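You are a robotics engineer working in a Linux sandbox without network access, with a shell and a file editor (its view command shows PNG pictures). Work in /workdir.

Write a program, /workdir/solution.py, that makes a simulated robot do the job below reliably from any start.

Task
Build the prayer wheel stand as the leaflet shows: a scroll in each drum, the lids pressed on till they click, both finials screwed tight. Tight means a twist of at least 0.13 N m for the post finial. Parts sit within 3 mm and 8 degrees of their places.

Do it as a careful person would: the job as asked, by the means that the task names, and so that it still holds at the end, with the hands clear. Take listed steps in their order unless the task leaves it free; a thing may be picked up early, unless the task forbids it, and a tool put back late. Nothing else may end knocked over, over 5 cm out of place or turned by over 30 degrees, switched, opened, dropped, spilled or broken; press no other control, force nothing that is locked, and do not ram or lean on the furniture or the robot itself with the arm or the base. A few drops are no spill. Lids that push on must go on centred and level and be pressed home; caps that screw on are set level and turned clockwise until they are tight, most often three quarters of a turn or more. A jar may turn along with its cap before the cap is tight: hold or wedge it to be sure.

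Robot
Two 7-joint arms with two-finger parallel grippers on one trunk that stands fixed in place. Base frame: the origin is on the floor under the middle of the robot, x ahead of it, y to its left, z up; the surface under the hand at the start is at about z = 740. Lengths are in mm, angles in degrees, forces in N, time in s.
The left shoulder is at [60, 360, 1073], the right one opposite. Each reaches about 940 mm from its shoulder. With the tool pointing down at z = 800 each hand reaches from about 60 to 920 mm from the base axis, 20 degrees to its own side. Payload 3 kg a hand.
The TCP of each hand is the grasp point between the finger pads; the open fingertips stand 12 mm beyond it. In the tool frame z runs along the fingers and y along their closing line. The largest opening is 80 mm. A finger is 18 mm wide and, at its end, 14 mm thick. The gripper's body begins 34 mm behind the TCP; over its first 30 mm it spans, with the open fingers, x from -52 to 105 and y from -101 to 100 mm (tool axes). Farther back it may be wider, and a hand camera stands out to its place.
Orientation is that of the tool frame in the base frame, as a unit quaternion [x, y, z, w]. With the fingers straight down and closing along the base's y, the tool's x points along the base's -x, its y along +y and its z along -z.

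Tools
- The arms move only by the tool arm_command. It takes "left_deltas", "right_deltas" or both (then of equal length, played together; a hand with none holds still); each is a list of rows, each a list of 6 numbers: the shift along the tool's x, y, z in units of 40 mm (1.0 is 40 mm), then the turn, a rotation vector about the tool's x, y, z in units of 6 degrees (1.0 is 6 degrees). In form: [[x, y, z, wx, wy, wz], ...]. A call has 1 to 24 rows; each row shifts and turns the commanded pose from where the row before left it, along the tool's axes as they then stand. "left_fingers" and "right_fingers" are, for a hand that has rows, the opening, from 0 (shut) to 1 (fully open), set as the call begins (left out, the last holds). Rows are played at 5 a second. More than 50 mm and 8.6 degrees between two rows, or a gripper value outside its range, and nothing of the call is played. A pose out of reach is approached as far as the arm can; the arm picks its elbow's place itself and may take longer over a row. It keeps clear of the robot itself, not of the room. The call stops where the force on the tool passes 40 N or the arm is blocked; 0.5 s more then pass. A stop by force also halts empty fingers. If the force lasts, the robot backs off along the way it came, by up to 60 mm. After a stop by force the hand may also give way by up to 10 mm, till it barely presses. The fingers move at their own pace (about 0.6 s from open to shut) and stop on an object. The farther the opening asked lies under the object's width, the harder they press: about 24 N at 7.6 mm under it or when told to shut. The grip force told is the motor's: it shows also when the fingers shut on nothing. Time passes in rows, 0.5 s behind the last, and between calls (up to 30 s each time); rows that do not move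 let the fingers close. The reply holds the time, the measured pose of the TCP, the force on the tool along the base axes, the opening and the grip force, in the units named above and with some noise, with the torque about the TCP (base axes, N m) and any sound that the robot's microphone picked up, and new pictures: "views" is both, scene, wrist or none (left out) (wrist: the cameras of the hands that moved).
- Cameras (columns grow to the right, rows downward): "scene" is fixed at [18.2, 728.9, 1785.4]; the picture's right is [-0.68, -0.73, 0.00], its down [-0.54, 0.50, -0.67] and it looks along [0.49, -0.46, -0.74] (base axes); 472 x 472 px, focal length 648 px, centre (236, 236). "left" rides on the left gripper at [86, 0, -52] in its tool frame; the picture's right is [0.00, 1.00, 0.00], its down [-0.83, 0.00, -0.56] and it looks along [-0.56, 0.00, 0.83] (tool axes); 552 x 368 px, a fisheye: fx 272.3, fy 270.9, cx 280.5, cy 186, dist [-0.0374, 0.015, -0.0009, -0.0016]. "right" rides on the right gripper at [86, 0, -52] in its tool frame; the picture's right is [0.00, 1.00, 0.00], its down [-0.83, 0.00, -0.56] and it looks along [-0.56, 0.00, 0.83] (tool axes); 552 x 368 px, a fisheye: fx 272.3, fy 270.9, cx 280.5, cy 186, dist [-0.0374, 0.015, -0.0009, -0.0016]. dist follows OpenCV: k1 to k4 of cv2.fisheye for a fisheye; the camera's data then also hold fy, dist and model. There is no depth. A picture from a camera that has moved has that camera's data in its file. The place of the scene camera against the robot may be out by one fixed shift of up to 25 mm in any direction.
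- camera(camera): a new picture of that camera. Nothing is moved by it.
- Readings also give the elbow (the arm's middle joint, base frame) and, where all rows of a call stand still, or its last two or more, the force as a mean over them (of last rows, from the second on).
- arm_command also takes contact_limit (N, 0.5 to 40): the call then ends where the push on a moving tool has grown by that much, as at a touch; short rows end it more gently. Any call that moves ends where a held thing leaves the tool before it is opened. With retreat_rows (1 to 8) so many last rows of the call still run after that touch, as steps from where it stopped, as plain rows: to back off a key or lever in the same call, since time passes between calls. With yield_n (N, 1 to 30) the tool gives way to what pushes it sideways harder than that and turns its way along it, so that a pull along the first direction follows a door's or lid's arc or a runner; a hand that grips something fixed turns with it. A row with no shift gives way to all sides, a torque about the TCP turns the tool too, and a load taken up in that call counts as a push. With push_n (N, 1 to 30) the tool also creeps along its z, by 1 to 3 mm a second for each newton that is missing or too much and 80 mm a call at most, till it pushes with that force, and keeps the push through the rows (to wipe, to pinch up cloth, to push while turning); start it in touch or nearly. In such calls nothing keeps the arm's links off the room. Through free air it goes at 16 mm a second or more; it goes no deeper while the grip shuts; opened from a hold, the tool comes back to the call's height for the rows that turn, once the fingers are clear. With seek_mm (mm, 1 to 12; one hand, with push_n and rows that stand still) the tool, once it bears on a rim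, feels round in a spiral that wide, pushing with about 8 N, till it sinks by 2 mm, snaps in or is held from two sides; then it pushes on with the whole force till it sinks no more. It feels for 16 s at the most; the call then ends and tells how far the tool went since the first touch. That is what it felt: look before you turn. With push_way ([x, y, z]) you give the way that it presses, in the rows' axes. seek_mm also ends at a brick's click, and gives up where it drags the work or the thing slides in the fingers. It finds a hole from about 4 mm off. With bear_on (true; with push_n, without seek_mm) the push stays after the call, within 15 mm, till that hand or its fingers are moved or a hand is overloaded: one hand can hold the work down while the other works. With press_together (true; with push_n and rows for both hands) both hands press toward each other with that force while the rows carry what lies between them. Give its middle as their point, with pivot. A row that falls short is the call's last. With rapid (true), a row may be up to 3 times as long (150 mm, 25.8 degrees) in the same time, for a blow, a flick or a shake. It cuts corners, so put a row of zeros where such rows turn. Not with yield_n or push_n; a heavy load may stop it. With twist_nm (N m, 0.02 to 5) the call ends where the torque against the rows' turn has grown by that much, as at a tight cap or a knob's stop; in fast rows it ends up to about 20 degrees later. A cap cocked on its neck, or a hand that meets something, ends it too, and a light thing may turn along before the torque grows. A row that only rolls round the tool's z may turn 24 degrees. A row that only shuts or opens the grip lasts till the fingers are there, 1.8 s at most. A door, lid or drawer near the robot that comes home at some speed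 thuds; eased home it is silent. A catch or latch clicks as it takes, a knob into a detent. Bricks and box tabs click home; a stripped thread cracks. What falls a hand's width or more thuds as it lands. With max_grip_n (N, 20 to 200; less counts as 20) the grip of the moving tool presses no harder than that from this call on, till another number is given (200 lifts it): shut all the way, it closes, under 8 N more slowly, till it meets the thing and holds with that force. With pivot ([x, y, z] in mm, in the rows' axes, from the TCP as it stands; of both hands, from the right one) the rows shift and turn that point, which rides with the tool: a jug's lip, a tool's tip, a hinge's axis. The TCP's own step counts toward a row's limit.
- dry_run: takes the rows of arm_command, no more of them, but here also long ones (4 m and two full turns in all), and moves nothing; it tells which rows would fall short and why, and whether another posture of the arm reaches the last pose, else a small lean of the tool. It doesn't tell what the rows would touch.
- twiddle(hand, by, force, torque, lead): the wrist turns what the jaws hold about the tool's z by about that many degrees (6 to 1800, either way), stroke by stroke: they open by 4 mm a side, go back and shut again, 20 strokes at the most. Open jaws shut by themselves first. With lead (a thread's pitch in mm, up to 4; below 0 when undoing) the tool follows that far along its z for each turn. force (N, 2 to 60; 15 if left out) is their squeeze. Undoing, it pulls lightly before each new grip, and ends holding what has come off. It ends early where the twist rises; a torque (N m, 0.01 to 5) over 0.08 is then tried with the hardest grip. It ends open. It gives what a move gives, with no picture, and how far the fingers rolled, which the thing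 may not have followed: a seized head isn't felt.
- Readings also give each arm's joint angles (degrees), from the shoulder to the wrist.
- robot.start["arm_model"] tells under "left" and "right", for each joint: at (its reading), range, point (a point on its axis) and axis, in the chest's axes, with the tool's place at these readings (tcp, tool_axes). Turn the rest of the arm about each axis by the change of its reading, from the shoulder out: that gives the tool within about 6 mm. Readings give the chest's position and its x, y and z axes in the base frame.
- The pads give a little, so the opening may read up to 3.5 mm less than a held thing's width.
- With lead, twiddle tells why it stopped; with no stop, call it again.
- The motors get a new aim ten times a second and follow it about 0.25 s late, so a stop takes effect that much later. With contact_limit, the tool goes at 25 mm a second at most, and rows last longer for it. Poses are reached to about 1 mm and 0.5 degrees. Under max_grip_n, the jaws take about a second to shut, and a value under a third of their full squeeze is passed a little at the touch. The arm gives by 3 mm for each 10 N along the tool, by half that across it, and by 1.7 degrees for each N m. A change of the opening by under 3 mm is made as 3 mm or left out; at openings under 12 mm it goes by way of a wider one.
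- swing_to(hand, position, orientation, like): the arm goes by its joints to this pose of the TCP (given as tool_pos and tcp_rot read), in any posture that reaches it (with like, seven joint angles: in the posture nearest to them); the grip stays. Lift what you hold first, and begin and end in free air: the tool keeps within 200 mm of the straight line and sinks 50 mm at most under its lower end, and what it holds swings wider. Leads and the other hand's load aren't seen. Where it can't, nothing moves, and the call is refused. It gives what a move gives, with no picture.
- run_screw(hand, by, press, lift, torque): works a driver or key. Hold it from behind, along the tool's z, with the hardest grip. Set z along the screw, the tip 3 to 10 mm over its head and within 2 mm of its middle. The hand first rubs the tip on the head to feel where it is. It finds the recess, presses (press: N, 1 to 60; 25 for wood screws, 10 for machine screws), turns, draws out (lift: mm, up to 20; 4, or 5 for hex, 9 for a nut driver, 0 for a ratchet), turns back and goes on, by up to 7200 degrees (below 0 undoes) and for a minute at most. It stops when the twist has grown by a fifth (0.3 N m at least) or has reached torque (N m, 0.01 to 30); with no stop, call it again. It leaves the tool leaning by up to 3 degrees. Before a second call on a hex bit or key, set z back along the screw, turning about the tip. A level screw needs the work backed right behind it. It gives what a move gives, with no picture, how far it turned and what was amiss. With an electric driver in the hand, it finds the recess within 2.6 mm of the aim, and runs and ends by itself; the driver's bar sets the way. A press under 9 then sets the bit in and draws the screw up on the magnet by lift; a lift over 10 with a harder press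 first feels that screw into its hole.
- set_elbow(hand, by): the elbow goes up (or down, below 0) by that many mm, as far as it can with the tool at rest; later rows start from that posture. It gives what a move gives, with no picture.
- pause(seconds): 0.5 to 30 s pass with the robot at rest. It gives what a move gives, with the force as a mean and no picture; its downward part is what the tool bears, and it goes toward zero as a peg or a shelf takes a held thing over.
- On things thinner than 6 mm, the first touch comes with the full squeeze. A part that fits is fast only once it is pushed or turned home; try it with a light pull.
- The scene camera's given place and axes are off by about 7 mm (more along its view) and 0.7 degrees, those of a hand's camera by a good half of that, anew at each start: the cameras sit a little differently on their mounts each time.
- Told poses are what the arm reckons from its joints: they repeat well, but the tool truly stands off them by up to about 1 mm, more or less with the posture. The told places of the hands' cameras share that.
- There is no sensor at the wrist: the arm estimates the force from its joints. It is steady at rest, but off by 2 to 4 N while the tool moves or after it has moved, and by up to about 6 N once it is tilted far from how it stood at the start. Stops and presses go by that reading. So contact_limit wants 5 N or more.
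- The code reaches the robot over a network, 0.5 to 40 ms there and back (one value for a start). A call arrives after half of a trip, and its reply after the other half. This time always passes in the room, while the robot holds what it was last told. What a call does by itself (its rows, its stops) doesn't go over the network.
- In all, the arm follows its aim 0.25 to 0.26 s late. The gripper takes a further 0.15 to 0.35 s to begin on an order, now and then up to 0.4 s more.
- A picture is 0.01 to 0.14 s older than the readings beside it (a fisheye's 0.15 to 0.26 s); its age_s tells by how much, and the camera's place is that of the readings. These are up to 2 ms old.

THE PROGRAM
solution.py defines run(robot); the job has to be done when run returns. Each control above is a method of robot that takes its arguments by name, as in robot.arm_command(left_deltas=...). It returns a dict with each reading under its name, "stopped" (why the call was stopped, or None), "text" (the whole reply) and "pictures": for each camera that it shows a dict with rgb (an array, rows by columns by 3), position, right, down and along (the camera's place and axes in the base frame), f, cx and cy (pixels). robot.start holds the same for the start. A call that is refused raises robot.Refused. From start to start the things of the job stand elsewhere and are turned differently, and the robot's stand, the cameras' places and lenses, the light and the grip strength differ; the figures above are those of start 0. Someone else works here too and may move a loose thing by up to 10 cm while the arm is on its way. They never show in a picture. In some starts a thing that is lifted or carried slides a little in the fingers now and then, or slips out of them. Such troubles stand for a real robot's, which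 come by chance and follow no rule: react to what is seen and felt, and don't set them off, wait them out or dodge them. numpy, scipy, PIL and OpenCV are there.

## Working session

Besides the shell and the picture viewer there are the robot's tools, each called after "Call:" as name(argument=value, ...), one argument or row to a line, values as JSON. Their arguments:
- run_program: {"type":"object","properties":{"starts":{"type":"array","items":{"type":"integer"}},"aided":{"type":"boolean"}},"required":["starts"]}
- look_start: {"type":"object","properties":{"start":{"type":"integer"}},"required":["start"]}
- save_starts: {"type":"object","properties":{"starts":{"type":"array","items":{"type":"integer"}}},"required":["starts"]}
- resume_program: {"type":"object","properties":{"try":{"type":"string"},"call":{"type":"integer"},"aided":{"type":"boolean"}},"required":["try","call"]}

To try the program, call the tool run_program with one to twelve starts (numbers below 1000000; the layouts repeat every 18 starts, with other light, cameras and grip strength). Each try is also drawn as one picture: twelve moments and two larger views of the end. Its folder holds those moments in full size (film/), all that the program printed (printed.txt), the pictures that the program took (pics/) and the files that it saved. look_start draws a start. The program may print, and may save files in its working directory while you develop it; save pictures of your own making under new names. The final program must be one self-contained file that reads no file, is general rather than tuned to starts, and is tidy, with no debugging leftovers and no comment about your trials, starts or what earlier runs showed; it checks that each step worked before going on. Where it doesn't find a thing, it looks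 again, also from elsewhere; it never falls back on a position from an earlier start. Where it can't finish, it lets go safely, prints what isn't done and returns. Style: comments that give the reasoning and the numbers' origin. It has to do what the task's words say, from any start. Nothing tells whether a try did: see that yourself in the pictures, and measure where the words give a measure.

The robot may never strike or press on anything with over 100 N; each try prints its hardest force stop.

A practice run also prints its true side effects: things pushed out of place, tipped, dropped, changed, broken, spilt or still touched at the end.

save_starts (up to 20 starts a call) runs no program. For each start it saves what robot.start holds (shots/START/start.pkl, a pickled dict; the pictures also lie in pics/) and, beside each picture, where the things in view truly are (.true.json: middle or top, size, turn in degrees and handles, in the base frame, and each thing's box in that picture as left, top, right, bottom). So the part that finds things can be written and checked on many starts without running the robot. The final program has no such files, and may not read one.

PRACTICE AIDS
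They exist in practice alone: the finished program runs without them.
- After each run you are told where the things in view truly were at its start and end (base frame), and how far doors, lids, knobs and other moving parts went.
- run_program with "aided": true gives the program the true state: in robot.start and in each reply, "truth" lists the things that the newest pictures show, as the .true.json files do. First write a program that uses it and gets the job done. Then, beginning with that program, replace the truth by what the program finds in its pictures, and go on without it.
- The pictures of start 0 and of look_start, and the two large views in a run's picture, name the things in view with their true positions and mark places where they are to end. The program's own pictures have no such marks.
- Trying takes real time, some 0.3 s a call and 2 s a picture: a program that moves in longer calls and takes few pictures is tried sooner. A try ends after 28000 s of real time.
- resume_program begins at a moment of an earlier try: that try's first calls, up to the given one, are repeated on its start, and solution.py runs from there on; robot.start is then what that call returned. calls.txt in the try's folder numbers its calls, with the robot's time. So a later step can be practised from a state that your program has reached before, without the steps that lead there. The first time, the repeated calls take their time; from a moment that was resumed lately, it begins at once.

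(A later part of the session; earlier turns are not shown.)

```bash
cd /workdir && cat src/60_bench.py src/40_plan.py
```

```text
# ---------------------------------------------------------------- planning

LEANS = (0, -10, 10, -20, 20, -30, 30, -40, -50)  # beyond these the camera or the gripper's plug meets the table


@dataclass
class Grip:
    """A hand's hold on a part: the part's pose counted from the hand's, in the hand's axes."""
    hand: Hand
    kind: Kind
    hold: np.ndarray
    width: float
    opening: float

    def part_at(self, pose):
        return Part(self.kind, np.r_[pose[:3] + axes_of(pose) @ self.hold[:3], pose[3:] + self.hold[3:]])

    def pose_for(self, goal):
        pose = goal - np.r_[0, 0, 0, self.hold[3:]]
        pose[:3] -= axes_of(pose) @ self.hold[:3]
        return pose

    @property
    def firm(self):
        """The pads give by up to 3.5 mm."""
        return self.hand.opening > self.width - 5


def solids(parts):
    return [solid for part in parts for solid in placed(part.kind.model, part.pose)]


def tip_depth(lean):
    """How far the fingers' lowest corner lies under the TCP."""
    return 12 * np.cos(np.radians(lean)) + 9.5 * abs(np.sin(np.radians(lean)))


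def yaws_for(hand, point, yaw, step):
    """The yaws, in such steps from this one, that lie near the wrist's range; the easiest first."""
    easy = bearing(point - hand.shoulder) - 40 * hand.side
    return sorted(easy + wrap(yaw - easy + np.arange(0, 360, step)), key=lambda yaw: abs(yaw - easy))


@dataclass
class Pick:
    """A way to take a part. Along counts from the beam's middle; askew, a lying part is pinched anyhow."""
    part: Part
    hand: Hand
    yaw: float
    lean: float = 0.0
    along: float = 0.0
    askew: bool = False
    slack: float = 14.0  # how much wider than the part the fingers open

    @property
    def pose(self):
        """The pads' middle, 3 mm beyond the TCP, comes over the part's axis."""
        kind = self.part.kind
        yaw = self.yaw + wrap(self.part.pose[3] - self.yaw, 180) * (kind.long or self.part.lying and not self.askew)
        pose = make_pose(self.part.point((0.47 if self.askew else 0.39) * kind.size[2]) + self.along * heading(yaw),
                         yaw, self.lean)
        pose[:3] -= 3 * tool_axes(pose)[:, 2]
        tips = max(1.5, self.part.height - 33) if self.part.lying else kind.tips  # the gripper's body passes over it
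        return at_height(pose, self.part.floor + tips + tip_depth(self.lean))

    @property
    def opening(self):
        return min((self.part.kind.span if self.askew else self.part.width) + self.slack, 80)

    def grip(self, pose):
        """The pads turn the part their way and centre it, so its pose is written with the hand's yaw."""
        part = self.part
        lean = part.pose[4] * (-1) ** round((pose[3] - part.pose[3]) / 180)
        offset = (part.pose - pose)[:3] @ axes_of(pose) * [1, 0, 1]
        return Grip(self.hand, part.kind, np.r_[offset, 0, wrap(lean - pose[4]), -pose[5]], part.width, self.opening)


class Bench:
    """What is known to be on the table, and the plans that follow from it."""

    def __init__(self, hands):
        self.hands, self.table, self.done = hands, 740.0, 0
        self.stand = self.grid = self.room = None
        self.leaflet, self.loose, self.reserved = [], [], []

    @property
    def front(self):
        """The way across the base towards the robot."""
        return -heading(wrap(self.stand[3] + 90, 180))

    def seat(self, kind, at):
        return Part(kind, shifted(self.stand, at * heading(self.stand[3]) + kind.seat * UP))

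    @property
    def mounted(self):
        return [self.seat(*step) for step in STEPS[:self.done]]

    @property
    def missing(self):
        kinds = [kind for kind, _ in STEPS[self.done:]]
        for part in self.loose:
            kinds.remove(part.kind)
        return kinds

    @property
    def model(self):
        """The stand as far as it is built."""
        return STAND + [(shape, offset + [at, 0, kind.seat])
                        for kind, at in STEPS[:self.done] for shape, offset in kind.model]

    def blocks(self, without=None):
        if self.stand is None:
            return [block((600, 0), self.table + 50, 2000)]
        foot, yaw = self.stand[:3], self.stand[3]
        pins = [block(foot + at * heading(yaw), foot[2] + height, radius) for places, height, radius in
                ((AXLES, AXLE_TIP, 2.5), (POSTS, POST_TOP, 11), (POSTS, STUD_TIP, 2.7)) for at in places]
        parts = [part.block for part in self.mounted + self.loose if part is not without]
        return [block(foot, foot[2] + BASE_TOP, 0, (150, 45), yaw)] + pins + parts + self.leaflet

    def screens(self, without=None):
        """The solids that may hide a part."""
        return placed(self.model, self.stand) + solids(part for part in self.loose if part is not without)

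    def gap(self, hand, pose, opening, blocks):
        """The room that the hand has in this pose; little reach to spare counts as little room."""
        spare = 3 - strain(hand, pose) / 2
        if any((np.abs(pose - failed) < [40, 40, 150, 30, 5, 5]).all() for failed in hand.failed):
            spare = min(spare, 0.8)
        return spare if spare < 0 else min(spare, clearance(hand, pose, opening, np.array(blocks), self.table))

    def mounting_yaw(self, hand, seat):
        """The gripper's wide body has to lie across the base, or it would meet the posts."""
        pose = Pick(seat, hand, 0).pose
        return next((yaw for yaw in yaws_for(hand, pose[:3], seat.pose[3], 180)
                     if strain(hand, make_pose(pose[:3], yaw)) <= 0), None)

    def mounter(self, kind, at):
        """A hand that reaches this place, and its yaw there."""
        for hand in self.hands:
            if (yaw := self.mounting_yaw(hand, self.seat(kind, at))) is not None:
                return hand, yaw
        raise Trouble("the base is out of reach")

    def picks(self, part, hands, leans, least):
        """Yields free ways to take the part, the plainest first."""
        blocks = self.blocks(part)
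        for askew, lean, hand in product((False, True)[:1 + part.lying], leans, hands):
            any_yaw = askew or not (part.lying or part.kind.long)
            along = 136 * -np.sign(lean) if part.kind.long else 0  # a hand leans outwards, or it would meet the beam
            best, widest = None, least
            for yaw in yaws_for(hand, part.middle, part.pose[3], 5 if any_yaw else 180):
                pick = Pick(part, hand, yaw, lean, along, askew, 14 if least > 2 else 7)
                gap = self.gap(hand, pick.pose, pick.opening, blocks)
                if gap >= least and not any_yaw:
                    yield pick
                elif gap >= widest:
                    best, widest = pick, gap
                    if gap > 12:
                        break
            if best:
                yield best

    def spots(self, part):
        """Places on the table, far from other things and from its edge, yet near the part and the stand."""
        grid, room = self.grid[::5, ::5].reshape(-1, 3), self.room[::5, ::5].ravel()
        free = gaps(grid, np.array(self.blocks(part) + self.reserved)).min(1) - part.kind.size[1]
        way = np.linalg.norm(grid - part.middle, axis=1) + np.linalg.norm(grid - self.stand[:3], axis=1)
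        usable = (free > 20) & (room > 50)
        merits = (np.minimum(free, 80) + np.minimum(room, 130) - 0.15 * way)[usable]
        grid = grid[usable]
        while len(grid):
            spot = grid[merits.argmax()]
            yield spot
            apart = np.linalg.norm(grid - spot, axis=1) > 35
            grid, merits = grid[apart], merits[apart]

    def landings(self, grip, part, lean, spots):
        """Ways to set a held part down with the hand at this lean: the hand's pose, and the part as it will rest."""
        hand, kind, blocks = grip.hand, grip.kind, self.blocks(part)
        tilt = lean + grip.hold[4]
        for spot in spots:
            for yaw in yaws_for(hand, spot, self.stand[3], 30):
                goal = make_pose(spot + kind.foot_height(tilt) * UP, yaw, tilt)
                pose = grip.pose_for(goal)
                pose[2] = max(pose[2], self.table + 1 + tip_depth(lean))
                rest = kind.settled(goal, self.table)
                if self.gap(hand, pose, grip.opening, blocks) >= 8 and self.fits(rest, blocks):
                    yield pose, rest
                    if not (rest.lying or kind.long):
                        break

    def room_at(self, points):
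        cells = np.round((points - self.grid[0, 0])[:, :2] / 2).astype(int)
        return self.room[tuple(np.clip(cells, 0, np.array(self.room.shape) - 1).T)].min()

    def fits(self, part, blocks):
        return self.room_at(part.hull) > 20 and gaps(part.hull, np.array(blocks + self.reserved)).min() > 12

    def plan(self, part, relays, least):
        """The next pick, and where to set the part down, if it can be mounted after so many set-downs.

        A part is set down to pass it to the other hand, to get it out of a corner, or to stand it up."""
        if relays == 0:
            seat = self.seat(*STEPS[self.done])
            hands = [hand for hand in self.hands if not part.lying and self.mounting_yaw(hand, seat) is not None]
            return next(((pick, None) for pick in self.picks(part, hands, [0], least)), None)
        righting = part.lying and (relays == 1 or abs(part.pose[4]) > 150)  # upside down, it takes two turns
        spots = list(islice(self.spots(part), 60))
        for pick in self.picks(part, self.hands, (30, -50, 20, -40) if righting else LEANS, least):
            grip = pick.grip(pick.pose)
            # The wrist can't turn a lying part quite upright, but far enough for it to fall onto its foot.
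            lean = np.clip(-grip.hold[4], min(LEANS), max(LEANS)) if righting else pick.lean
            if righting and (pick.askew or relays == 1 and abs(lean + grip.hold[4]) > part.kind.rights):
                continue
            for pose, rest in self.landings(grip, part, lean, spots):
                if self.later(part, rest).plan(rest, relays - 1, 10):
                    return pick, pose
        return None

    def later(self, part, rest):
        """The bench when the part's turn has come, with the part resting so."""
        bench = copy(self)
        bench.done = [kind for kind, _ in STEPS].index(part.kind, self.done)
        kinds = [kind for kind, _ in STEPS[bench.done:]]
        bench.loose = [rest] + [other for other in self.loose if other is not part and other.kind in kinds]
        return bench

    def reserve(self, shift):
        """Keeps the way free for such a shift of the base, and tells which parts are in it."""
        self.reserved = [block(self.stand[:3] + share * shift, self.table + BASE_TOP, 0, (150, 45), self.stand[3])
                         for share in (0.25, 0.5, 0.75, 1)]
        return [part for part in self.loose if gaps(part.hull, np.array(self.reserved)).min() < 8]

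    def freeing_shift(self):
        """If the base alone keeps the hands from a part behind it: a shift of the base that lets one through."""
        def walled_in(part, shift):
            bench = copy(self)
            bench.stand, bench.loose = shifted(self.stand, shift), []
            return not any(bench.picks(part, self.hands, LEANS, 3))

        def possible(shift):
            bench = copy(self)
            return (self.room_at(self.seat(BEAM, 0).hull + shift) > 50
                    and all(bench.first_move([part], 1, 3) for part in bench.reserve(shift)))

        shifts = [far * heading(bearing(self.front) + angle) for far in (70, 110) for angle in (0, -45, 45, -90, 90)]
        return next((shift for part in self.loose if walled_in(part, 0) for shift in shifts
                     if not walled_in(part, shift) and possible(shift)), None)

    def first_move(self, parts, fewest, least):
        """The first move of the plan with the fewest set-downs, for any of these parts."""
        plans = (self.plan(part, relays, least) for relays in range(fewest, 3) for part in parts)
        return next(filter(None, plans), None)

    def next_move(self):
        """The pick and set-down that the present step needs next; no set-down means mounting."""
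        kind = STEPS[self.done][0]
        parts, others = ([part for part in self.loose if (part.kind is kind) == own] for own in (True, False))
        perched = [part for part in self.loose if part.floor > self.table + 6]
        # The stand grows as it is built, so what it would wall in is taken out beforehand.
        trapped = [part for part in others if not any(self.later(part, part).picks(part, self.hands, LEANS, 6))]
        # Neighbours that are in the way are put where they are neighbours no more.
        near = [other for other in others if any(np.linalg.norm(other.middle - part.middle) < 130 for part in parts)]
        cleared = copy(self)
        cleared.reserved = [block(part.middle, self.table + 50, 120) for part in parts]
        for bench, *choice in ((self, perched, 1, 3), (self, perched, 1, 1), (self, trapped, 1, 3), (self, parts, 0, 3),
                               (cleared, near, 1, 3), (self, parts, 0, 1), (self, parts, 0, 0.3)):
            if move := bench.first_move(*choice):
                return move
        raise Trouble(f"no {kind.name} can be taken")

    def route(self, hand, goal, opening, grip):
        """Up, across and down, as low as is safe: a part that slips out should not fall far.

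        The fingers may open or shut on the way, so nothing may pass between them either."""
        blocks = np.array(self.blocks() + [block((600, 0), self.table + 50, 2000)])  # parts may have been moved
        for height in range(800, 1021, 10):
            start, end = (at_height(pose, max(pose[2], height)) for pose in (hand.aim, goal))
            count = int(np.linalg.norm((end - start)[:3]) / 20 + np.abs(end - start)[3:].sum() / 6) + 2
            if all(clearance(hand, pose, (0, opening / 2, opening), blocks, self.table) > 10
                   and not (grip and gaps(grip.part_at(pose).hull, blocks).min() < 10)
                   for pose in np.linspace(start, end, count)):
                return [start, end, goal]
        raise Trouble(f"the {hand.name} hand has no free way")


# ---------------------------------------------------------------- clearance and reach

def block(centre, top, radius, half=(0.0, 0.0), yaw=0.0):
    """An obstacle: an upright prism whose footprint is a box grown by a radius."""
    return np.array([centre[0], centre[1], *heading(yaw)[:2], *half, radius, top])


def gaps(points, blocks):
    """The distance of each point from each block."""
    x, y = (points[:, None, i] - blocks[:, i] for i in (0, 1))
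    along = np.maximum(np.abs(x * blocks[:, 2] + y * blocks[:, 3]) - blocks[:, 4], 0)
    across = np.maximum(np.abs(y * blocks[:, 2] - x * blocks[:, 3]) - blocks[:, 5], 0)
    return np.hypot(np.maximum(np.hypot(along, across) - blocks[:, 6], 0),
                    np.maximum(points[:, None, 2] - blocks[:, 7], 0))


def shell(corners, spacing):
    """Points on the faces of a solid with eight corners."""
    corners = np.reshape(corners, (2, 2, 2, 3))
    counts = [int(np.linalg.norm(np.diff(corners, axis=i), axis=-1).max() / spacing) + 2 for i in range(3)]
    weights = [np.linspace([1, 0], [0, 1], count) for count in counts]
    face = np.ones(counts, bool)
    face[1:-1, 1:-1, 1:-1] = False
    return np.einsum("ai,bj,ck,ijkd->abcd", *weights, corners)[face]


FINGER = np.vstack([shell(corners, 7) for corners in FINGER_BLOCKS])
CAMERA = shell(box((-14, 14), (-14, 14), (-14, 14)) @ turn("y", -34).T + [92, 0, -65], 12)
FLANGE = [44 * heading(angle) - depth * UP for angle in range(0, 360, 15) for depth in range(106, 160, 10)]
# With the gripper's body, its plug, its camera's stick and the flange's lobe, all in the tool frame.
BODY = np.vstack([CAMERA, FLANGE] + [shell(box(*spans), 12) for spans in (
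    ((-24, 24), (-102, 102), (-100, -34)), ((-52, -24), (-17, 17), (-80, -42)), ((24, 80), (-10, 10), (-100, -66)),
    ((-28, 28), (30, 90), (-150, -110)))])


def wrist(pose, towards):
    """The wrist's middle lies 207 mm behind the TCP and 88 mm aside, towards where the arm comes from (arm_model)."""
    along = tool_axes(pose)[:, 2]
    behind = pose[:3] - 207 * along
    aside = towards - behind - along * (along @ (towards - behind))
    return behind, behind + 88 * aside / np.linalg.norm(aside)


def forearm(hand, pose):
    """Balls of 53 mm radius that fill the wrist, the forearm and the bulge 80 mm to its inner side.

    The arm picks its elbow's place itself, so they are given for elbows from low to high."""
    for rise in (0, 150, 300, 450, 900):
        behind, middle = wrist(pose, hand.shoulder + rise * UP)
        line = middle + (hand.shoulder + 250 * UP - middle) * np.linspace(0, 0.4, 5)[:, None]
        bulge = hand.side * np.cross(middle - behind, tool_axes(pose)[:, 2]) * 80 / 88
        yield from (behind, (behind + middle) / 2, middle + bulge / 2, *line, *(line + bulge)[:4])


def strain(hand, pose):
    """Over 0 where the arm would be too long, too short or at the end of its last joint."""
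    length = np.linalg.norm(wrist(pose, hand.shoulder)[1] - hand.shoulder)
    twist = hand.side * (pose[3] - bearing(pose[:3] - hand.shoulder))
    # Upper arm and forearm span 719 mm at most; the last joint runs from -209 to 119 degrees.
    return max(length - 704, 260 - length, twist - 100, -190 - twist)


def nearest(points, blocks, mesh):
    """Each point's least gap. A pin could pass between the points of a shell, so none is thinner than its mesh."""
    blocks = blocks.copy()
    blocks[:, 6] = np.maximum(blocks[:, 6], mesh - blocks[:, 5])
    return gaps(points, blocks).min(1, initial=199.0)


def clearance(hand, pose, opening, blocks, table):
    """The least gap round the hand. The body should pass wider than the fingers, so its gaps count up to 6 mm less."""
    fingers = np.vstack([(FINGER + [0, width / 2, 0]) * [1, side, 1]
                         for width in np.atleast_1d(opening) for side in (1, -1)])
    body = np.vstack([pose[:3] + BODY @ tool_axes(pose).T, *forearm(hand, pose)])
    radii = 53 * (np.arange(len(body)) >= len(BODY))
    near = blocks[gaps(pose[None, :3], blocks)[0] < 330]
    wide = (np.minimum(nearest(body, near, 8.5), body[:, 2] - table + 12) - radii).min()
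    return min(nearest(pose[:3] + fingers @ tool_axes(pose).T, near, 4).min(), max(wide - 6, wide / 6))
```

```bash
cd /workdir && ls runs/035_start115/pics | head -50; ls runs/035_start115/pics | wc -l; head -70 runs/035_start115/calls.txt | tr '\n' ';'; cat runs/035_start115/pics/$(ls runs/035_start115/pics | grep json | sed -n 5p); ls dev
```

```text
000_left.json
000_left.png
000_right.json
000_right.png
000_scene.json
000_scene.png
004_right.json
004_right.png
006_right.json
006_right.png
009_right.json
009_right.png
012_right.json
012_right.png
014_right.json
014_right.png
017_right.json
017_right.png
019_right.json
019_right.png
021_right.json
021_right.png
024_right.json
024_right.png
028_left.json
028_left.png
031_left.json
031_left.png
033_left.json
033_left.png
036_left.json
036_left.png
038_left.json
038_left.png
041_left.json
041_left.png
043_left.json
043_left.png
046_left.json
046_left.png
048_left.json
048_left.png
053_left.json
053_left.png
058_left.json
058_left.png
061_left.json
061_left.png
065_left.json
065_left.png
434
1 3.0 s arm_command;2 5.5 s arm_command;3 7.2 s arm_command;4 10.2 s arm_command;5 11.2 s arm_command;6 12.9 s arm_command;7 13.9 s arm_command;8 16.4 s arm_command;9 17.4 s arm_command;10 19.9 s arm_command;11 20.9 s arm_command;12 22.4 s arm_command;13 23.4 s arm_command;14 24.7 s arm_command;15 25.6 s arm_command;16 26.4 s arm_command;17 27.3 s arm_command;18 29.3 s arm_command;19 30.2 s arm_command;20 36.6 s arm_command;21 39.5 s arm_command;22 40.5 s arm_command;23 43.5 s arm_command;24 44.4 s arm_command;25 46.4 s arm_command;26 47.3 s arm_command;27 50.0 s arm_command;28 50.9 s arm_command;29 53.6 s arm_command;30 54.5 s arm_command;31 56.3 s arm_command;32 57.2 s arm_command;33 58.6 s arm_command;34 59.5 s arm_command;35 62.7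 s arm_command;36 63.6 s arm_command;37 67.0 s arm_command;38 67.9 s arm_command;39 101.0 s arm_command;40 101.7 s arm_command;41 102.7 s arm_command;42 103.5 s arm_command;43 105.8 s arm_command;44 108.3 s arm_command;45 109.3 s arm_command;46 110.5 s arm_command;47 112.0 s arm_command;48 112.9 s arm_command;49 114.0 s arm_command;50 115.5 s arm_command;51 116.5 s arm_command;52 117.7 s arm_command;53 120.1 s arm_command;54 122.5 s arm_command;55 123.7 s arm_command;56 126.7 s arm_command;57 127.7 s arm_command;58 133.5 s arm_command;59 135.3 s swing_to;60 141.1 s arm_command;61 141.8 s arm_command;62 142.5 s arm_command;63 143.5 s arm_command;64 144.2 s arm_command;65 146.6 s arm_command;66 148.7 s arm_command;67 149.9 s arm_command;68 152.8 s arm_command;69 154.0 s arm_command;70 155.5 s arm_command;{"position": [700.3, -185.7, 1012.8], "right": [-1.0, 0.0001, -0.0014], "down": [-0.0007, 0.8271, 0.562], "along": [0.0012, 0.562, -0.8271], "f": 272.3, "cx": 280.5, "cy": 186.0, "fy": 270.9, "dist": [-0.0374, 0.015, -0.0009, -0.0016], "model": "fisheye", "age_s": 0.187}a.txt
b.txt
base.py
benches.pkl
cal.py
collect.py
ed.py
found_026_start29.pkl
found_026_start30.pkl
found_026_start32.pkl
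found_026_start33.pkl
found_026_start35.pkl
lay2.py
layouts.py
leaf.png
lib.py
m.png
m0.png
m1.png
m2.png
mech.py
mess.pkl
mess.py
mkbench.py
mont.py
mounts.pkl
r1.py
r2.py
r3.py
r4.py
r5.py
scenes0.png
scenes1.png
show.py
sum.sh
t1.py
t10.py
t11.py
t12.py
t13.py
t14.py
t15.py
t16.py
t17.py
t18.py
t19.py
t2.py
t20.py
t21.py
t22.py
t23.py
t24.py
t25.py
t26.py
t27.py
t28.py
t29.py
t3.py
t30.py
t31.py
t32.py
t33.py
t34.py
t35.py
t36.py
t37.py
t38.py
t39.py
t4.py
t40.py
t41.py
t42.py
t43.py
t43_a.pkl
t43_b.pkl
t44.py
t45.py
t46.py
t47.py
t48.py
t49.py
t5.py
t50.py
t51.py
t52.py
t53.py
t54.py
t55.py
t56.py
t6.py
t7.py
t8.py
t9.py
tr.sh
wrap.py
```

```bash
cd /workdir && cat src/10_motion.py src/50_find.py
```

```text
"""Builds the prayer wheel stand of the leaflet with two arms and their hand cameras.

Lengths are in mm, angles in degrees, forces in N. A pose is [x, y, z, yaw, lean, roll].
"""
from copy import copy
from dataclasses import dataclass
from functools import cached_property, partial, reduce
from itertools import combinations, islice, product

import cv2
import numpy as np
from scipy.optimize import least_squares
from scipy.spatial.transform import Rotation

UP = np.array([0.0, 0.0, 1.0])
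FINGERS_DOWN = np.diag([-1.0, 1.0, -1.0])
# Corners of a finger's tip and shank, y counted from the pad's face, as one hand sees the other.
FINGER_BLOCKS = [np.array([[x, y, z] for z, half, *faces in levels for x in (-half, half) for y in faces], float)
                 for levels in (((12, 9.5, -0.5, 14), (-7, 10, -0.5, 14)), ((-7, 10, 6, 14), (-22, 11, 13, 25)),
                                ((-22, 11, 13, 25), (-36, 11, 12, 27)))]


class Trouble(Exception):
    """A step did not work; the caller may look again and repeat it."""


def turn(axis, angle):
    return Rotation.from_euler(axis, angle, degrees=True).as_matrix()


def wrap(angle, period=360.0):
    return (angle + period / 2) % period - period / 2


def heading(angle):
    return np.array([np.cos(np.radians(angle)), np.sin(np.radians(angle)), 0.0])


def bearing(vector):
    return np.degrees(np.arctan2(vector[1], vector[0]))


def axes_of(pose):
    return turn("ZYX", [pose[3], -pose[4], pose[5]])


def tool_axes(pose):
    """Yaw 0 has the camera on the robot's side; a lean over 0 lowers the camera."""
    return axes_of(pose) @ FINGERS_DOWN


def make_pose(point, yaw, lean=0.0, roll=0.0):
    return np.array([*point, yaw, lean, roll], float)


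def box(*spans):
    return np.stack(np.meshgrid(*spans, indexing="ij"), -1).astype(float)


def at_height(pose, z):
    return np.r_[pose[:2], z, pose[3:]]


def shifted(pose, shift):
    return np.r_[pose[:3] + shift, pose[3:]]


class Hand:
    """One arm. It keeps the commanded pose, because rows count from that, not from the reading."""

    def __init__(self, robot, name):
        self.robot, self.name = robot, name
        self.side = 1 if name == "left" else -1
        self.shoulder = np.array([60.0, 360.0 * self.side, 1073.0])
        self.mount = np.zeros(6)  # how the camera truly sits against its told place
        self.failed = []  # poses that the arm did not get to
        self.follow(robot.start)
        self.home = self.pose

    def note(self, reply):
        self.reply = reply
        point, self.joints = np.array(reply[self.name + "_tool_pos"]), np.array(reply[self.name + "_joint angles"])
        axes = Rotation.from_quat(reply[self.name + "_tcp_rot"]).as_matrix()
        yaw, pitch, roll = Rotation.from_matrix(axes @ FINGERS_DOWN).as_euler("ZYX", degrees=True)
        wound = bearing(point - self.shoulder) + self.side * self.joints[6]  # tells whole turns apart
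        self.pose = make_pose(point, wound + wrap(yaw - wound), -pitch, roll)
        self.opening = reply[self.name + "_opening"]

    def follow(self, reply):
        """For calls in which the robot finds its own way: the next rows count from where it ended."""
        self.note(reply)
        self.aim = self.pose.copy()

    def rows(self, path, step, swing):
        """Rows along straight legs through the poses of the path, and the pose after each row."""
        rows, poses, last = [], [], self.aim
        for goal in path:
            leg, start = goal - last, last
            count = int(np.ceil(max(np.linalg.norm(leg[:3]) / step, np.abs(leg[3:]).sum() / swing, 1)))
            for i in range(1, count + 1):
                pose, axes = start + leg * i / count, tool_axes(last)
                spin = Rotation.from_matrix(axes.T @ tool_axes(pose)).as_rotvec(degrees=True)
                rows.append(np.r_[axes.T @ (pose - last)[:3] / 40, spin / 6].tolist())
                poses.append(pose)
                last = pose
        return rows, poses

    def play(self, path, step=40.0, opening=None, rest=0, **options):
        """Plays the path; tells whether it ran to its end without a stop."""
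        rows, poses = self.rows(list(path) + [path[-1]] * rest, step, 8.0)
        if opening is not None:
            options[self.name + "_fingers"] = opening / 80
        for i in range(0, len(rows), 24):
            reply = self.robot.arm_command(**{self.name + "_deltas": rows[i:i + 24]}, **options)
            self.aim = poses[:i + 24][-1].copy()
            self.note(reply)
            if reply["stopped"]:
                self.follow(reply)
                return False
        return True

    def move(self, *path, **options):
        """A move through free air that has to arrive."""
        for _ in range(3):
            if not self.play(path, **options):
                raise Trouble(f"the {self.name} hand was stopped: {self.reply['stopped']}")
            miss = self.pose - self.aim
            if np.linalg.norm(miss[:3]) < 1.6 and np.abs(miss[3:]).max() < 0.7:
                # The arm lands round its aim at random, so a share of each miss cures any drift.
                self.aim += 0.2 * miss
                return
            self.aim, path = self.pose.copy(), path[-1:]
        if np.linalg.norm(miss[:3]) > 3 or np.abs(miss[3:]).max() > 1.5:
            self.failed.append(path[-1])
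            raise Trouble(f"the {self.name} hand does not get there")

    def lower(self, goal):
        """A slow move that ends at a touch; 7 N is just over the error of the force reading."""
        return self.play([goal], step=5, contact_limit=7)

    def push(self, force, **options):
        """Pushes along the fingers; tells what was heard."""
        self.play([self.aim], rest=5, push_n=force, **options)
        self.follow(self.reply)
        return self.reply.get("heard")

    def fingers(self, opening):
        """Sets the opening; the order takes up to 0.75 s to begin and 0.6 s to run."""
        self.play([self.aim], opening=opening, rest=6)

    def look(self):
        """A picture at rest: the fisheye's pictures are up to 0.26 s older than the readings."""
        self.play([self.aim], rest=1, views="wrist")
        return View(self.reply["pictures"][self.name], self.mount, self.pose, self.opening)


# ---------------------------------------------------------------- finding things

class TableMap:
    """Views laid over each other on levels above the table, in cells of 2 mm."""

    def __init__(self, views, table, low, high):
        self.views, self.table = views, table
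        self.grid = level_grid(low, high, 2.0, table)
        self.wood, self.seen = self.colour("wood", 0)

    def fuse(self, masks, height):
        """The share of the views, the sharper ones counting more, whose mask holds at each cell; and the cells seen."""
        grid, total, weights = self.grid + height * UP, 0.0, 1e-6
        for view, mask in zip(self.views, masks):
            pixels, coarseness = view.project(grid), view.coarseness(grid)
            weight = read(view.clear, pixels) * np.maximum(3.5 - coarseness, 0) ** 2 / coarseness
            total, weights = total + weight * read(mask, pixels), weights + weight
        return np.float32(total / weights), weights > 0.05

    def colour(self, name, height):
        return self.fuse([view.colours[name] for view in self.views], height)

    def gaps(self, blocks, height=0):
        """Each cell's distance, at this height, from the nearest of the blocks."""
        cells = (self.grid + height * UP).reshape(-1, 3)
        return reduce(np.minimum, (gaps(cells, np.array([one]))[:, 0] for one in blocks),
                      np.full(len(cells), 999.0)).reshape(self.wood.shape)

    def match(self, image, half, radius, margin, yaws):
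        """For each cell: how well a footprint there is filled and bordered, and at which yaw."""
        span = 2 * int(np.hypot(*half) + radius + margin + 8) // 2 * 2
        cells = level_grid((-span // 2, -span // 2), (span // 2 + 1, span // 2 + 1), 2.0, 0.0)
        scores = []
        for yaw in yaws:
            gap = gaps(cells.reshape(-1, 3), block((0, 0), 0, radius, half, yaw)[None]).reshape(cells.shape[:2])
            inside, border = gap == 0, (gap > margin) & (gap < margin + 6)
            scores.append(cv2.filter2D(image, -1, inside / inside.sum() - border / border.sum()))
        return np.max(scores, axis=0), np.asarray(yaws)[np.argmax(scores, axis=0)]

    def peaks(self, scores, yaws, least, apart):
        """Yields the poses of the peaks, the best first."""
        scores = scores.copy()
        while scores.max() > least:
            cell = np.unravel_index(scores.argmax(), scores.shape)
            yield make_pose(self.grid[cell], yaws[cell])
            scores[np.linalg.norm(self.grid - self.grid[cell], axis=2) < apart] = 0

    def views_of(self, point, count=4):
        shown = [view for view in self.views if read(view.clear, view.project(point[None, None]))[0, 0] > 0]
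        return sorted(shown, key=lambda view: view.coarseness(point))[:count]

    def stand(self, model, last):
        """The base is lacquered, but once parts hide that, it only shows as a gap in the wood."""
        image = (self.colour("lacquer", BASE_TOP)[0] + self.seen - self.colour("wood", BASE_TOP)[0]) / 2
        poses = list(islice(self.peaks(*self.match(image, (148, 43), 0, 4, range(-180, 0, 5)), 0.3, 75), 14))
        fits = [fit(self.views_of(pose[:3], 6), model, pose, ways(pose, 12, 12, 0, 4))
                for pose in poses + [last] if pose is not None]
        pose, share = max(fits, key=lambda result: result[1], default=(None, 0))
        if share < 0.5:  # a base taken one axle off shows just under half of its edges
            return None
        # The leaflet draws the gold stripe in front, which tells the left end from the right.
        gold = self.colour("gold", BASE_TOP)[0]
        sides = [gold[self.gaps([block(pose[:3] + side * heading(pose[3] - 90), pose[2], 0, (135, 6), pose[3])]) == 0]
                 for side in (36, -36)]
        return pose + [0, 0, 0, 180 * (sides[1].sum() > sides[0].sum()), 0, 0]

    def leaflet(self):
        """The leaflet as a stair of blocks. It is 437 mm wide and leans back by 28 degrees."""
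        paper = np.maximum(self.colour("white", 0)[0], self.colour("lacquer", 0)[0])
        scores, yaws = self.match(np.where(self.seen, paper / 2 + (1 - self.wood) / 2, 0.5),
                                  (40, 218), 0, 3, range(-24, 25, 3))
        scores *= np.pad(blur(self.wood, 10), ((40, 0), (0, 0)))[:-40] > 0.4  # it has table before it, unlike the floor
        for pose in self.peaks(scores, yaws, 0.3, 999):
            steepness = 1 / np.tan(np.radians(28))
            return [block(pose[:3] + (depth - 35) * heading(pose[3]), self.table + (depth + 10) * steepness,
                          0, (5, 222), pose[3]) for depth in range(0, 150, 10)]
        return []

    def parts(self, kinds, blocks):
        """Up to one part for each of these kinds, outside the blocks; the best fits win."""
        found, on_table = [], self.on_table(blocks)
        for sort in (BEAM,), DRUMS, (SCROLL,), (LID,), (FINIAL,), (RING,):  # large ones hide small ghosts
            wanted, kind = [kind for kind in kinds if kind in sort], sort[0]
            if not wanted:
                continue
            (length, width, _), (colour, height, margin) = kind.size, kind.face
            *footprint, yaws = ((length, width), 0, range(-180, 0, 4)) if kind.long else ((0, 0), width - 1, [0])
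            scores, yaws = self.match(self.colour(colour, height)[0], *footprint, margin, yaws)
            scores *= on_table & (self.gaps(blocks + [part.block for part in found]) > 0.7 * width)
            spots = islice(self.peaks(scores, yaws, 0.4, length + width), len(wanted) + 3)
            fits = [identify(self.views_of(spot[:3]), kind, spot) for spot in spots]
            for part in sorted(filter(None, fits), key=lambda part: -part.share):
                part.kind = drum_colour(self.views, part) if sort is DRUMS else kind
                if part.kind in wanted and all(np.linalg.norm(part.middle - other.middle) > width for other in found):
                    wanted.remove(part.kind)
                    found.append(part)
        return found

    def fallen(self, kind, bench):
        """The best fit of this kind to what nothing known explains. It may lie anyhow, and on top of other things."""
        blocks, screens, (_, radius, height) = bench.blocks(), bench.screens(), kind.size
        known = solids(part for part in bench.loose + bench.mounted if part.kind is not BEAM)
        strange = [np.where(outline(view, known), 0.3, view.colours["foreign"]) for view in self.views]
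        reach = np.min([np.linalg.norm((self.grid - hand.shoulder)[..., :2], axis=2) for hand in bench.hands], axis=0)
        allowed = self.on_table(blocks) & (self.gaps(bench.leaflet) > radius) & (reach < 850)
        floors, scores = (0, BASE_TOP, LID.seat + 5, FINIAL.seat), []  # the table, the base, the drums, the beam
        for floor in floors:
            borne = floor == 0 or self.gaps([one for one in blocks if one[5] + one[6] > 15], floor - 1) < radius / 2
            blobs = self.match(self.fuse(strange, floor + height / 2)[0], (0, 0), 0.75 * radius, 0.6 * radius, [0])[0]
            scores.append(blobs * (allowed & borne & (self.gaps(blocks, floor + height / 2) > 0.4 * radius)))
        spots = self.peaks(np.max(scores, 0), np.take(floors, np.argmax(scores, 0)), 0.2, 1.5 * radius)
        fits = [identify_fallen(self.views_of(spot[:3], 5), kind, spot[:3] + spot[3] * UP, screens)
                for spot in islice(spots, 6)]
        return max((part for part in fits if part and part.floor > self.table - 4
                    and gaps(part.middle[None], np.array(blocks)).min() > 2
                    and (kind not in DRUMS or drum_colour(self.views, part) is kind)),
                   key=lambda part: part.share, default=None)

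    def bare(self, blocks):
        return (blur(self.wood, 3) > 0.35) | (self.gaps(blocks) < 30)

    def on_table(self, blocks):
        """The table's wood with the holes closed that things leave in it, less 14 mm along its edge."""
        closed = cv2.dilate(np.pad(np.uint8(self.bare(blocks)), 60), np.ones((55, 55)))
        return cv2.erode(closed, np.ones((69, 69)))[60:-60, 60:-60] > 0

    def room(self, blocks):
        """Each cell's distance from where the table ends or something unknown stands."""
        return 2 * cv2.distanceTransform(np.pad(np.uint8(self.bare(blocks)), 1), cv2.DIST_L2, 5)[1:-1, 1:-1]


def ways(pose, along, across, up, yaw=0.0, lean=0.0, roll=0.0):
    """The steps that a fit may take from a pose; those of size 0 are left out."""
    steps = np.diag(np.array([along, across, up, yaw, lean, roll], float))
    steps[:, :3] = steps[:, :3] @ turn("z", pose[3]).T
    return steps[steps.any(axis=1)]


def fit(views, model, pose, steps, screens=()):
    return refine(views, model, search(views, model, pose, steps, screens)[0], steps, screens)


def resting(kind, middle, yaw, lean, table):
    pose = make_pose(at_height(middle, table + kind.foot_height(lean)), yaw, lean)
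    pose[:2] -= axes_of(pose)[:2, 2] * 0.35 * kind.size[2]
    return pose


def identify(views, kind, spot):
    """The part that a blob of colour at this spot is. A finial shows the same blob however it lies."""
    poses = [spot]
    if kind is FINIAL:
        poses += [resting(kind, spot[:3], yaw, lean, spot[2]) for lean in kind.rests for yaw in range(0, 360, 30)]
        poses = [max((search(views[:3], kind.model, pose, ways(pose, 6, 6, 0, 18 * (pose[4] > 0)))
                      for pose in poses), key=lambda result: result[1])[0]]
    return measure(views, Part(kind, poses[0]), 6)


def identify_fallen(views, kind, spot, screens):
    """The part that rests near this spot, at the slant that explains the most edges."""
    model = [(shape, offset - kind.size[2] / 2 * UP) for shape, offset in kind.model]  # it turns about its middle

    def rated(method, pose, views, span, slant):
        pose, score = method(views, model, pose, ways(pose, span, span, 0.7 * span, 0, slant, slant), screens)
        return (score - 0.2) * sum(len(visible_edges(view, model, pose, screens)[0]) for view in views) ** 0.5, pose

    poses = [make_pose(spot + (kind.foot_height(lean) + kind.size[2] / 2 * heading(lean)[0]) * UP, yaw, lean)
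             for lean in range(0, 181, 30) for yaw in range(0, 360, 30 if lean % 180 else 360)]
    for method, count, *scope in (search, 10, views[:3], 12, 17), (search, 4, views, 4, 10), (refine, 1, views, 2, 5):
        results = sorted((rated(method, pose, *scope) for pose in poses), key=lambda result: -result[0])
        poses = [pose for _, pose in results[:count]]
    axis = axes_of(poses[0])[:, 2]
    lean = np.degrees(np.arccos(axis[2])) * (axis[2] < 0.99)
    foot = poses[0][:3] - kind.size[2] / 2 * axis
    return measure(views, Part(kind, make_pose(foot, bearing(-axis), lean)), 1, screens)


def measure(views, part, span, screens=(), rise=0):
    """The part fitted anew within that span and rise of its pose, or None if the views don't show it there."""
    turning = 4 if part.kind.long else 2 * span if part.lying else 0
    pose, share = fit(views, part.kind.model, part.pose, ways(part.pose, span, span, rise, turning), screens)
    part = Part(part.kind, pose, share)
    # True parts show 60% of their edges or more; shadows and clutter seldom show over half.
    # A single view of a lying part may show only its shaded end, which takes on the table's colour.
    return part if share > 0.52 and (part.lying and len(views) == 1 or covered(views, part) > 0.45) else None


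def covered(views, part):
    """The share of the part's face, or of its body if it lies, that has the colour it should have."""
    (length, width, tall), (colour, heights, _) = part.kind.size, part.kind.face
    if part.lying:
        colour, heights = part.kind.coat, np.resize([0.15, 0.35, 0.6, 0.85], 24) * tall
        length = width = np.interp(heights, *part.kind.model[0][0].profile.T)
    angles = np.linspace(0, 2 * np.pi, 24)
    points = np.c_[0.7 * length * np.cos(angles), 0.7 * width * np.sin(angles), np.resize(heights, 24)]
    pixels = [view.project(part.pose[:3] + points[None] @ axes_of(part.pose).T) for view in views]
    shown = np.array([read(view.clear, spots) for view, spots in zip(views, pixels)])
    coloured = [read(view.colours[colour], spots) for view, spots in zip(views, pixels)]
    return (shown * coloured).sum() / (shown.sum() + 1e-6)


def upside_down(view, part):
    """From close above, a drum shows its dark inside and a scroll the lines of its turns."""
    if part.lying or not part.kind.mark:
        return False
    *radii, least = part.kind.mark
    circles = [[radius * heading(angle) for angle in range(0, 360, 10)] for radius in radii]
    dark, light = read(view.tone[..., 2], view.project(part.point(part.kind.size[2]) + circles))
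    return np.median(light - dark) < least


def drum_colour(views, drum):
    """Votes on the band round the drum's middle, where that faces a camera."""
    votes, axes = np.zeros(3), axes_of(drum.pose)
    normals = np.array([heading(angle) for angle in range(0, 360, 10) for _ in range(3)]) @ axes.T
    points = drum.pose[:3] + 26 * normals + np.resize([19, 25, 31], len(normals))[:, None] * axes[:, 2]
    for view in views:
        rays, pixels = view.origin - points, view.project(points[None])
        red, yellow, light = read(view.tone, pixels)[0].T
        facing = (rays * normals).sum(1) > 0.3 * np.linalg.norm(rays, axis=1)
        usable = facing & (read(view.clear, pixels)[0] > 0.99) & (view.coarseness(points) < 3) & (light < -0.4)
        votes += [(usable & band).sum() for band in
                  ((yellow < -0.2) & (red < 0.15), (yellow > 0.1) & (red > 0.4), (yellow > 0.15) & (red < -0.08))]
    return DRUMS[votes.argmax()] if votes.max() > 4 else None
```

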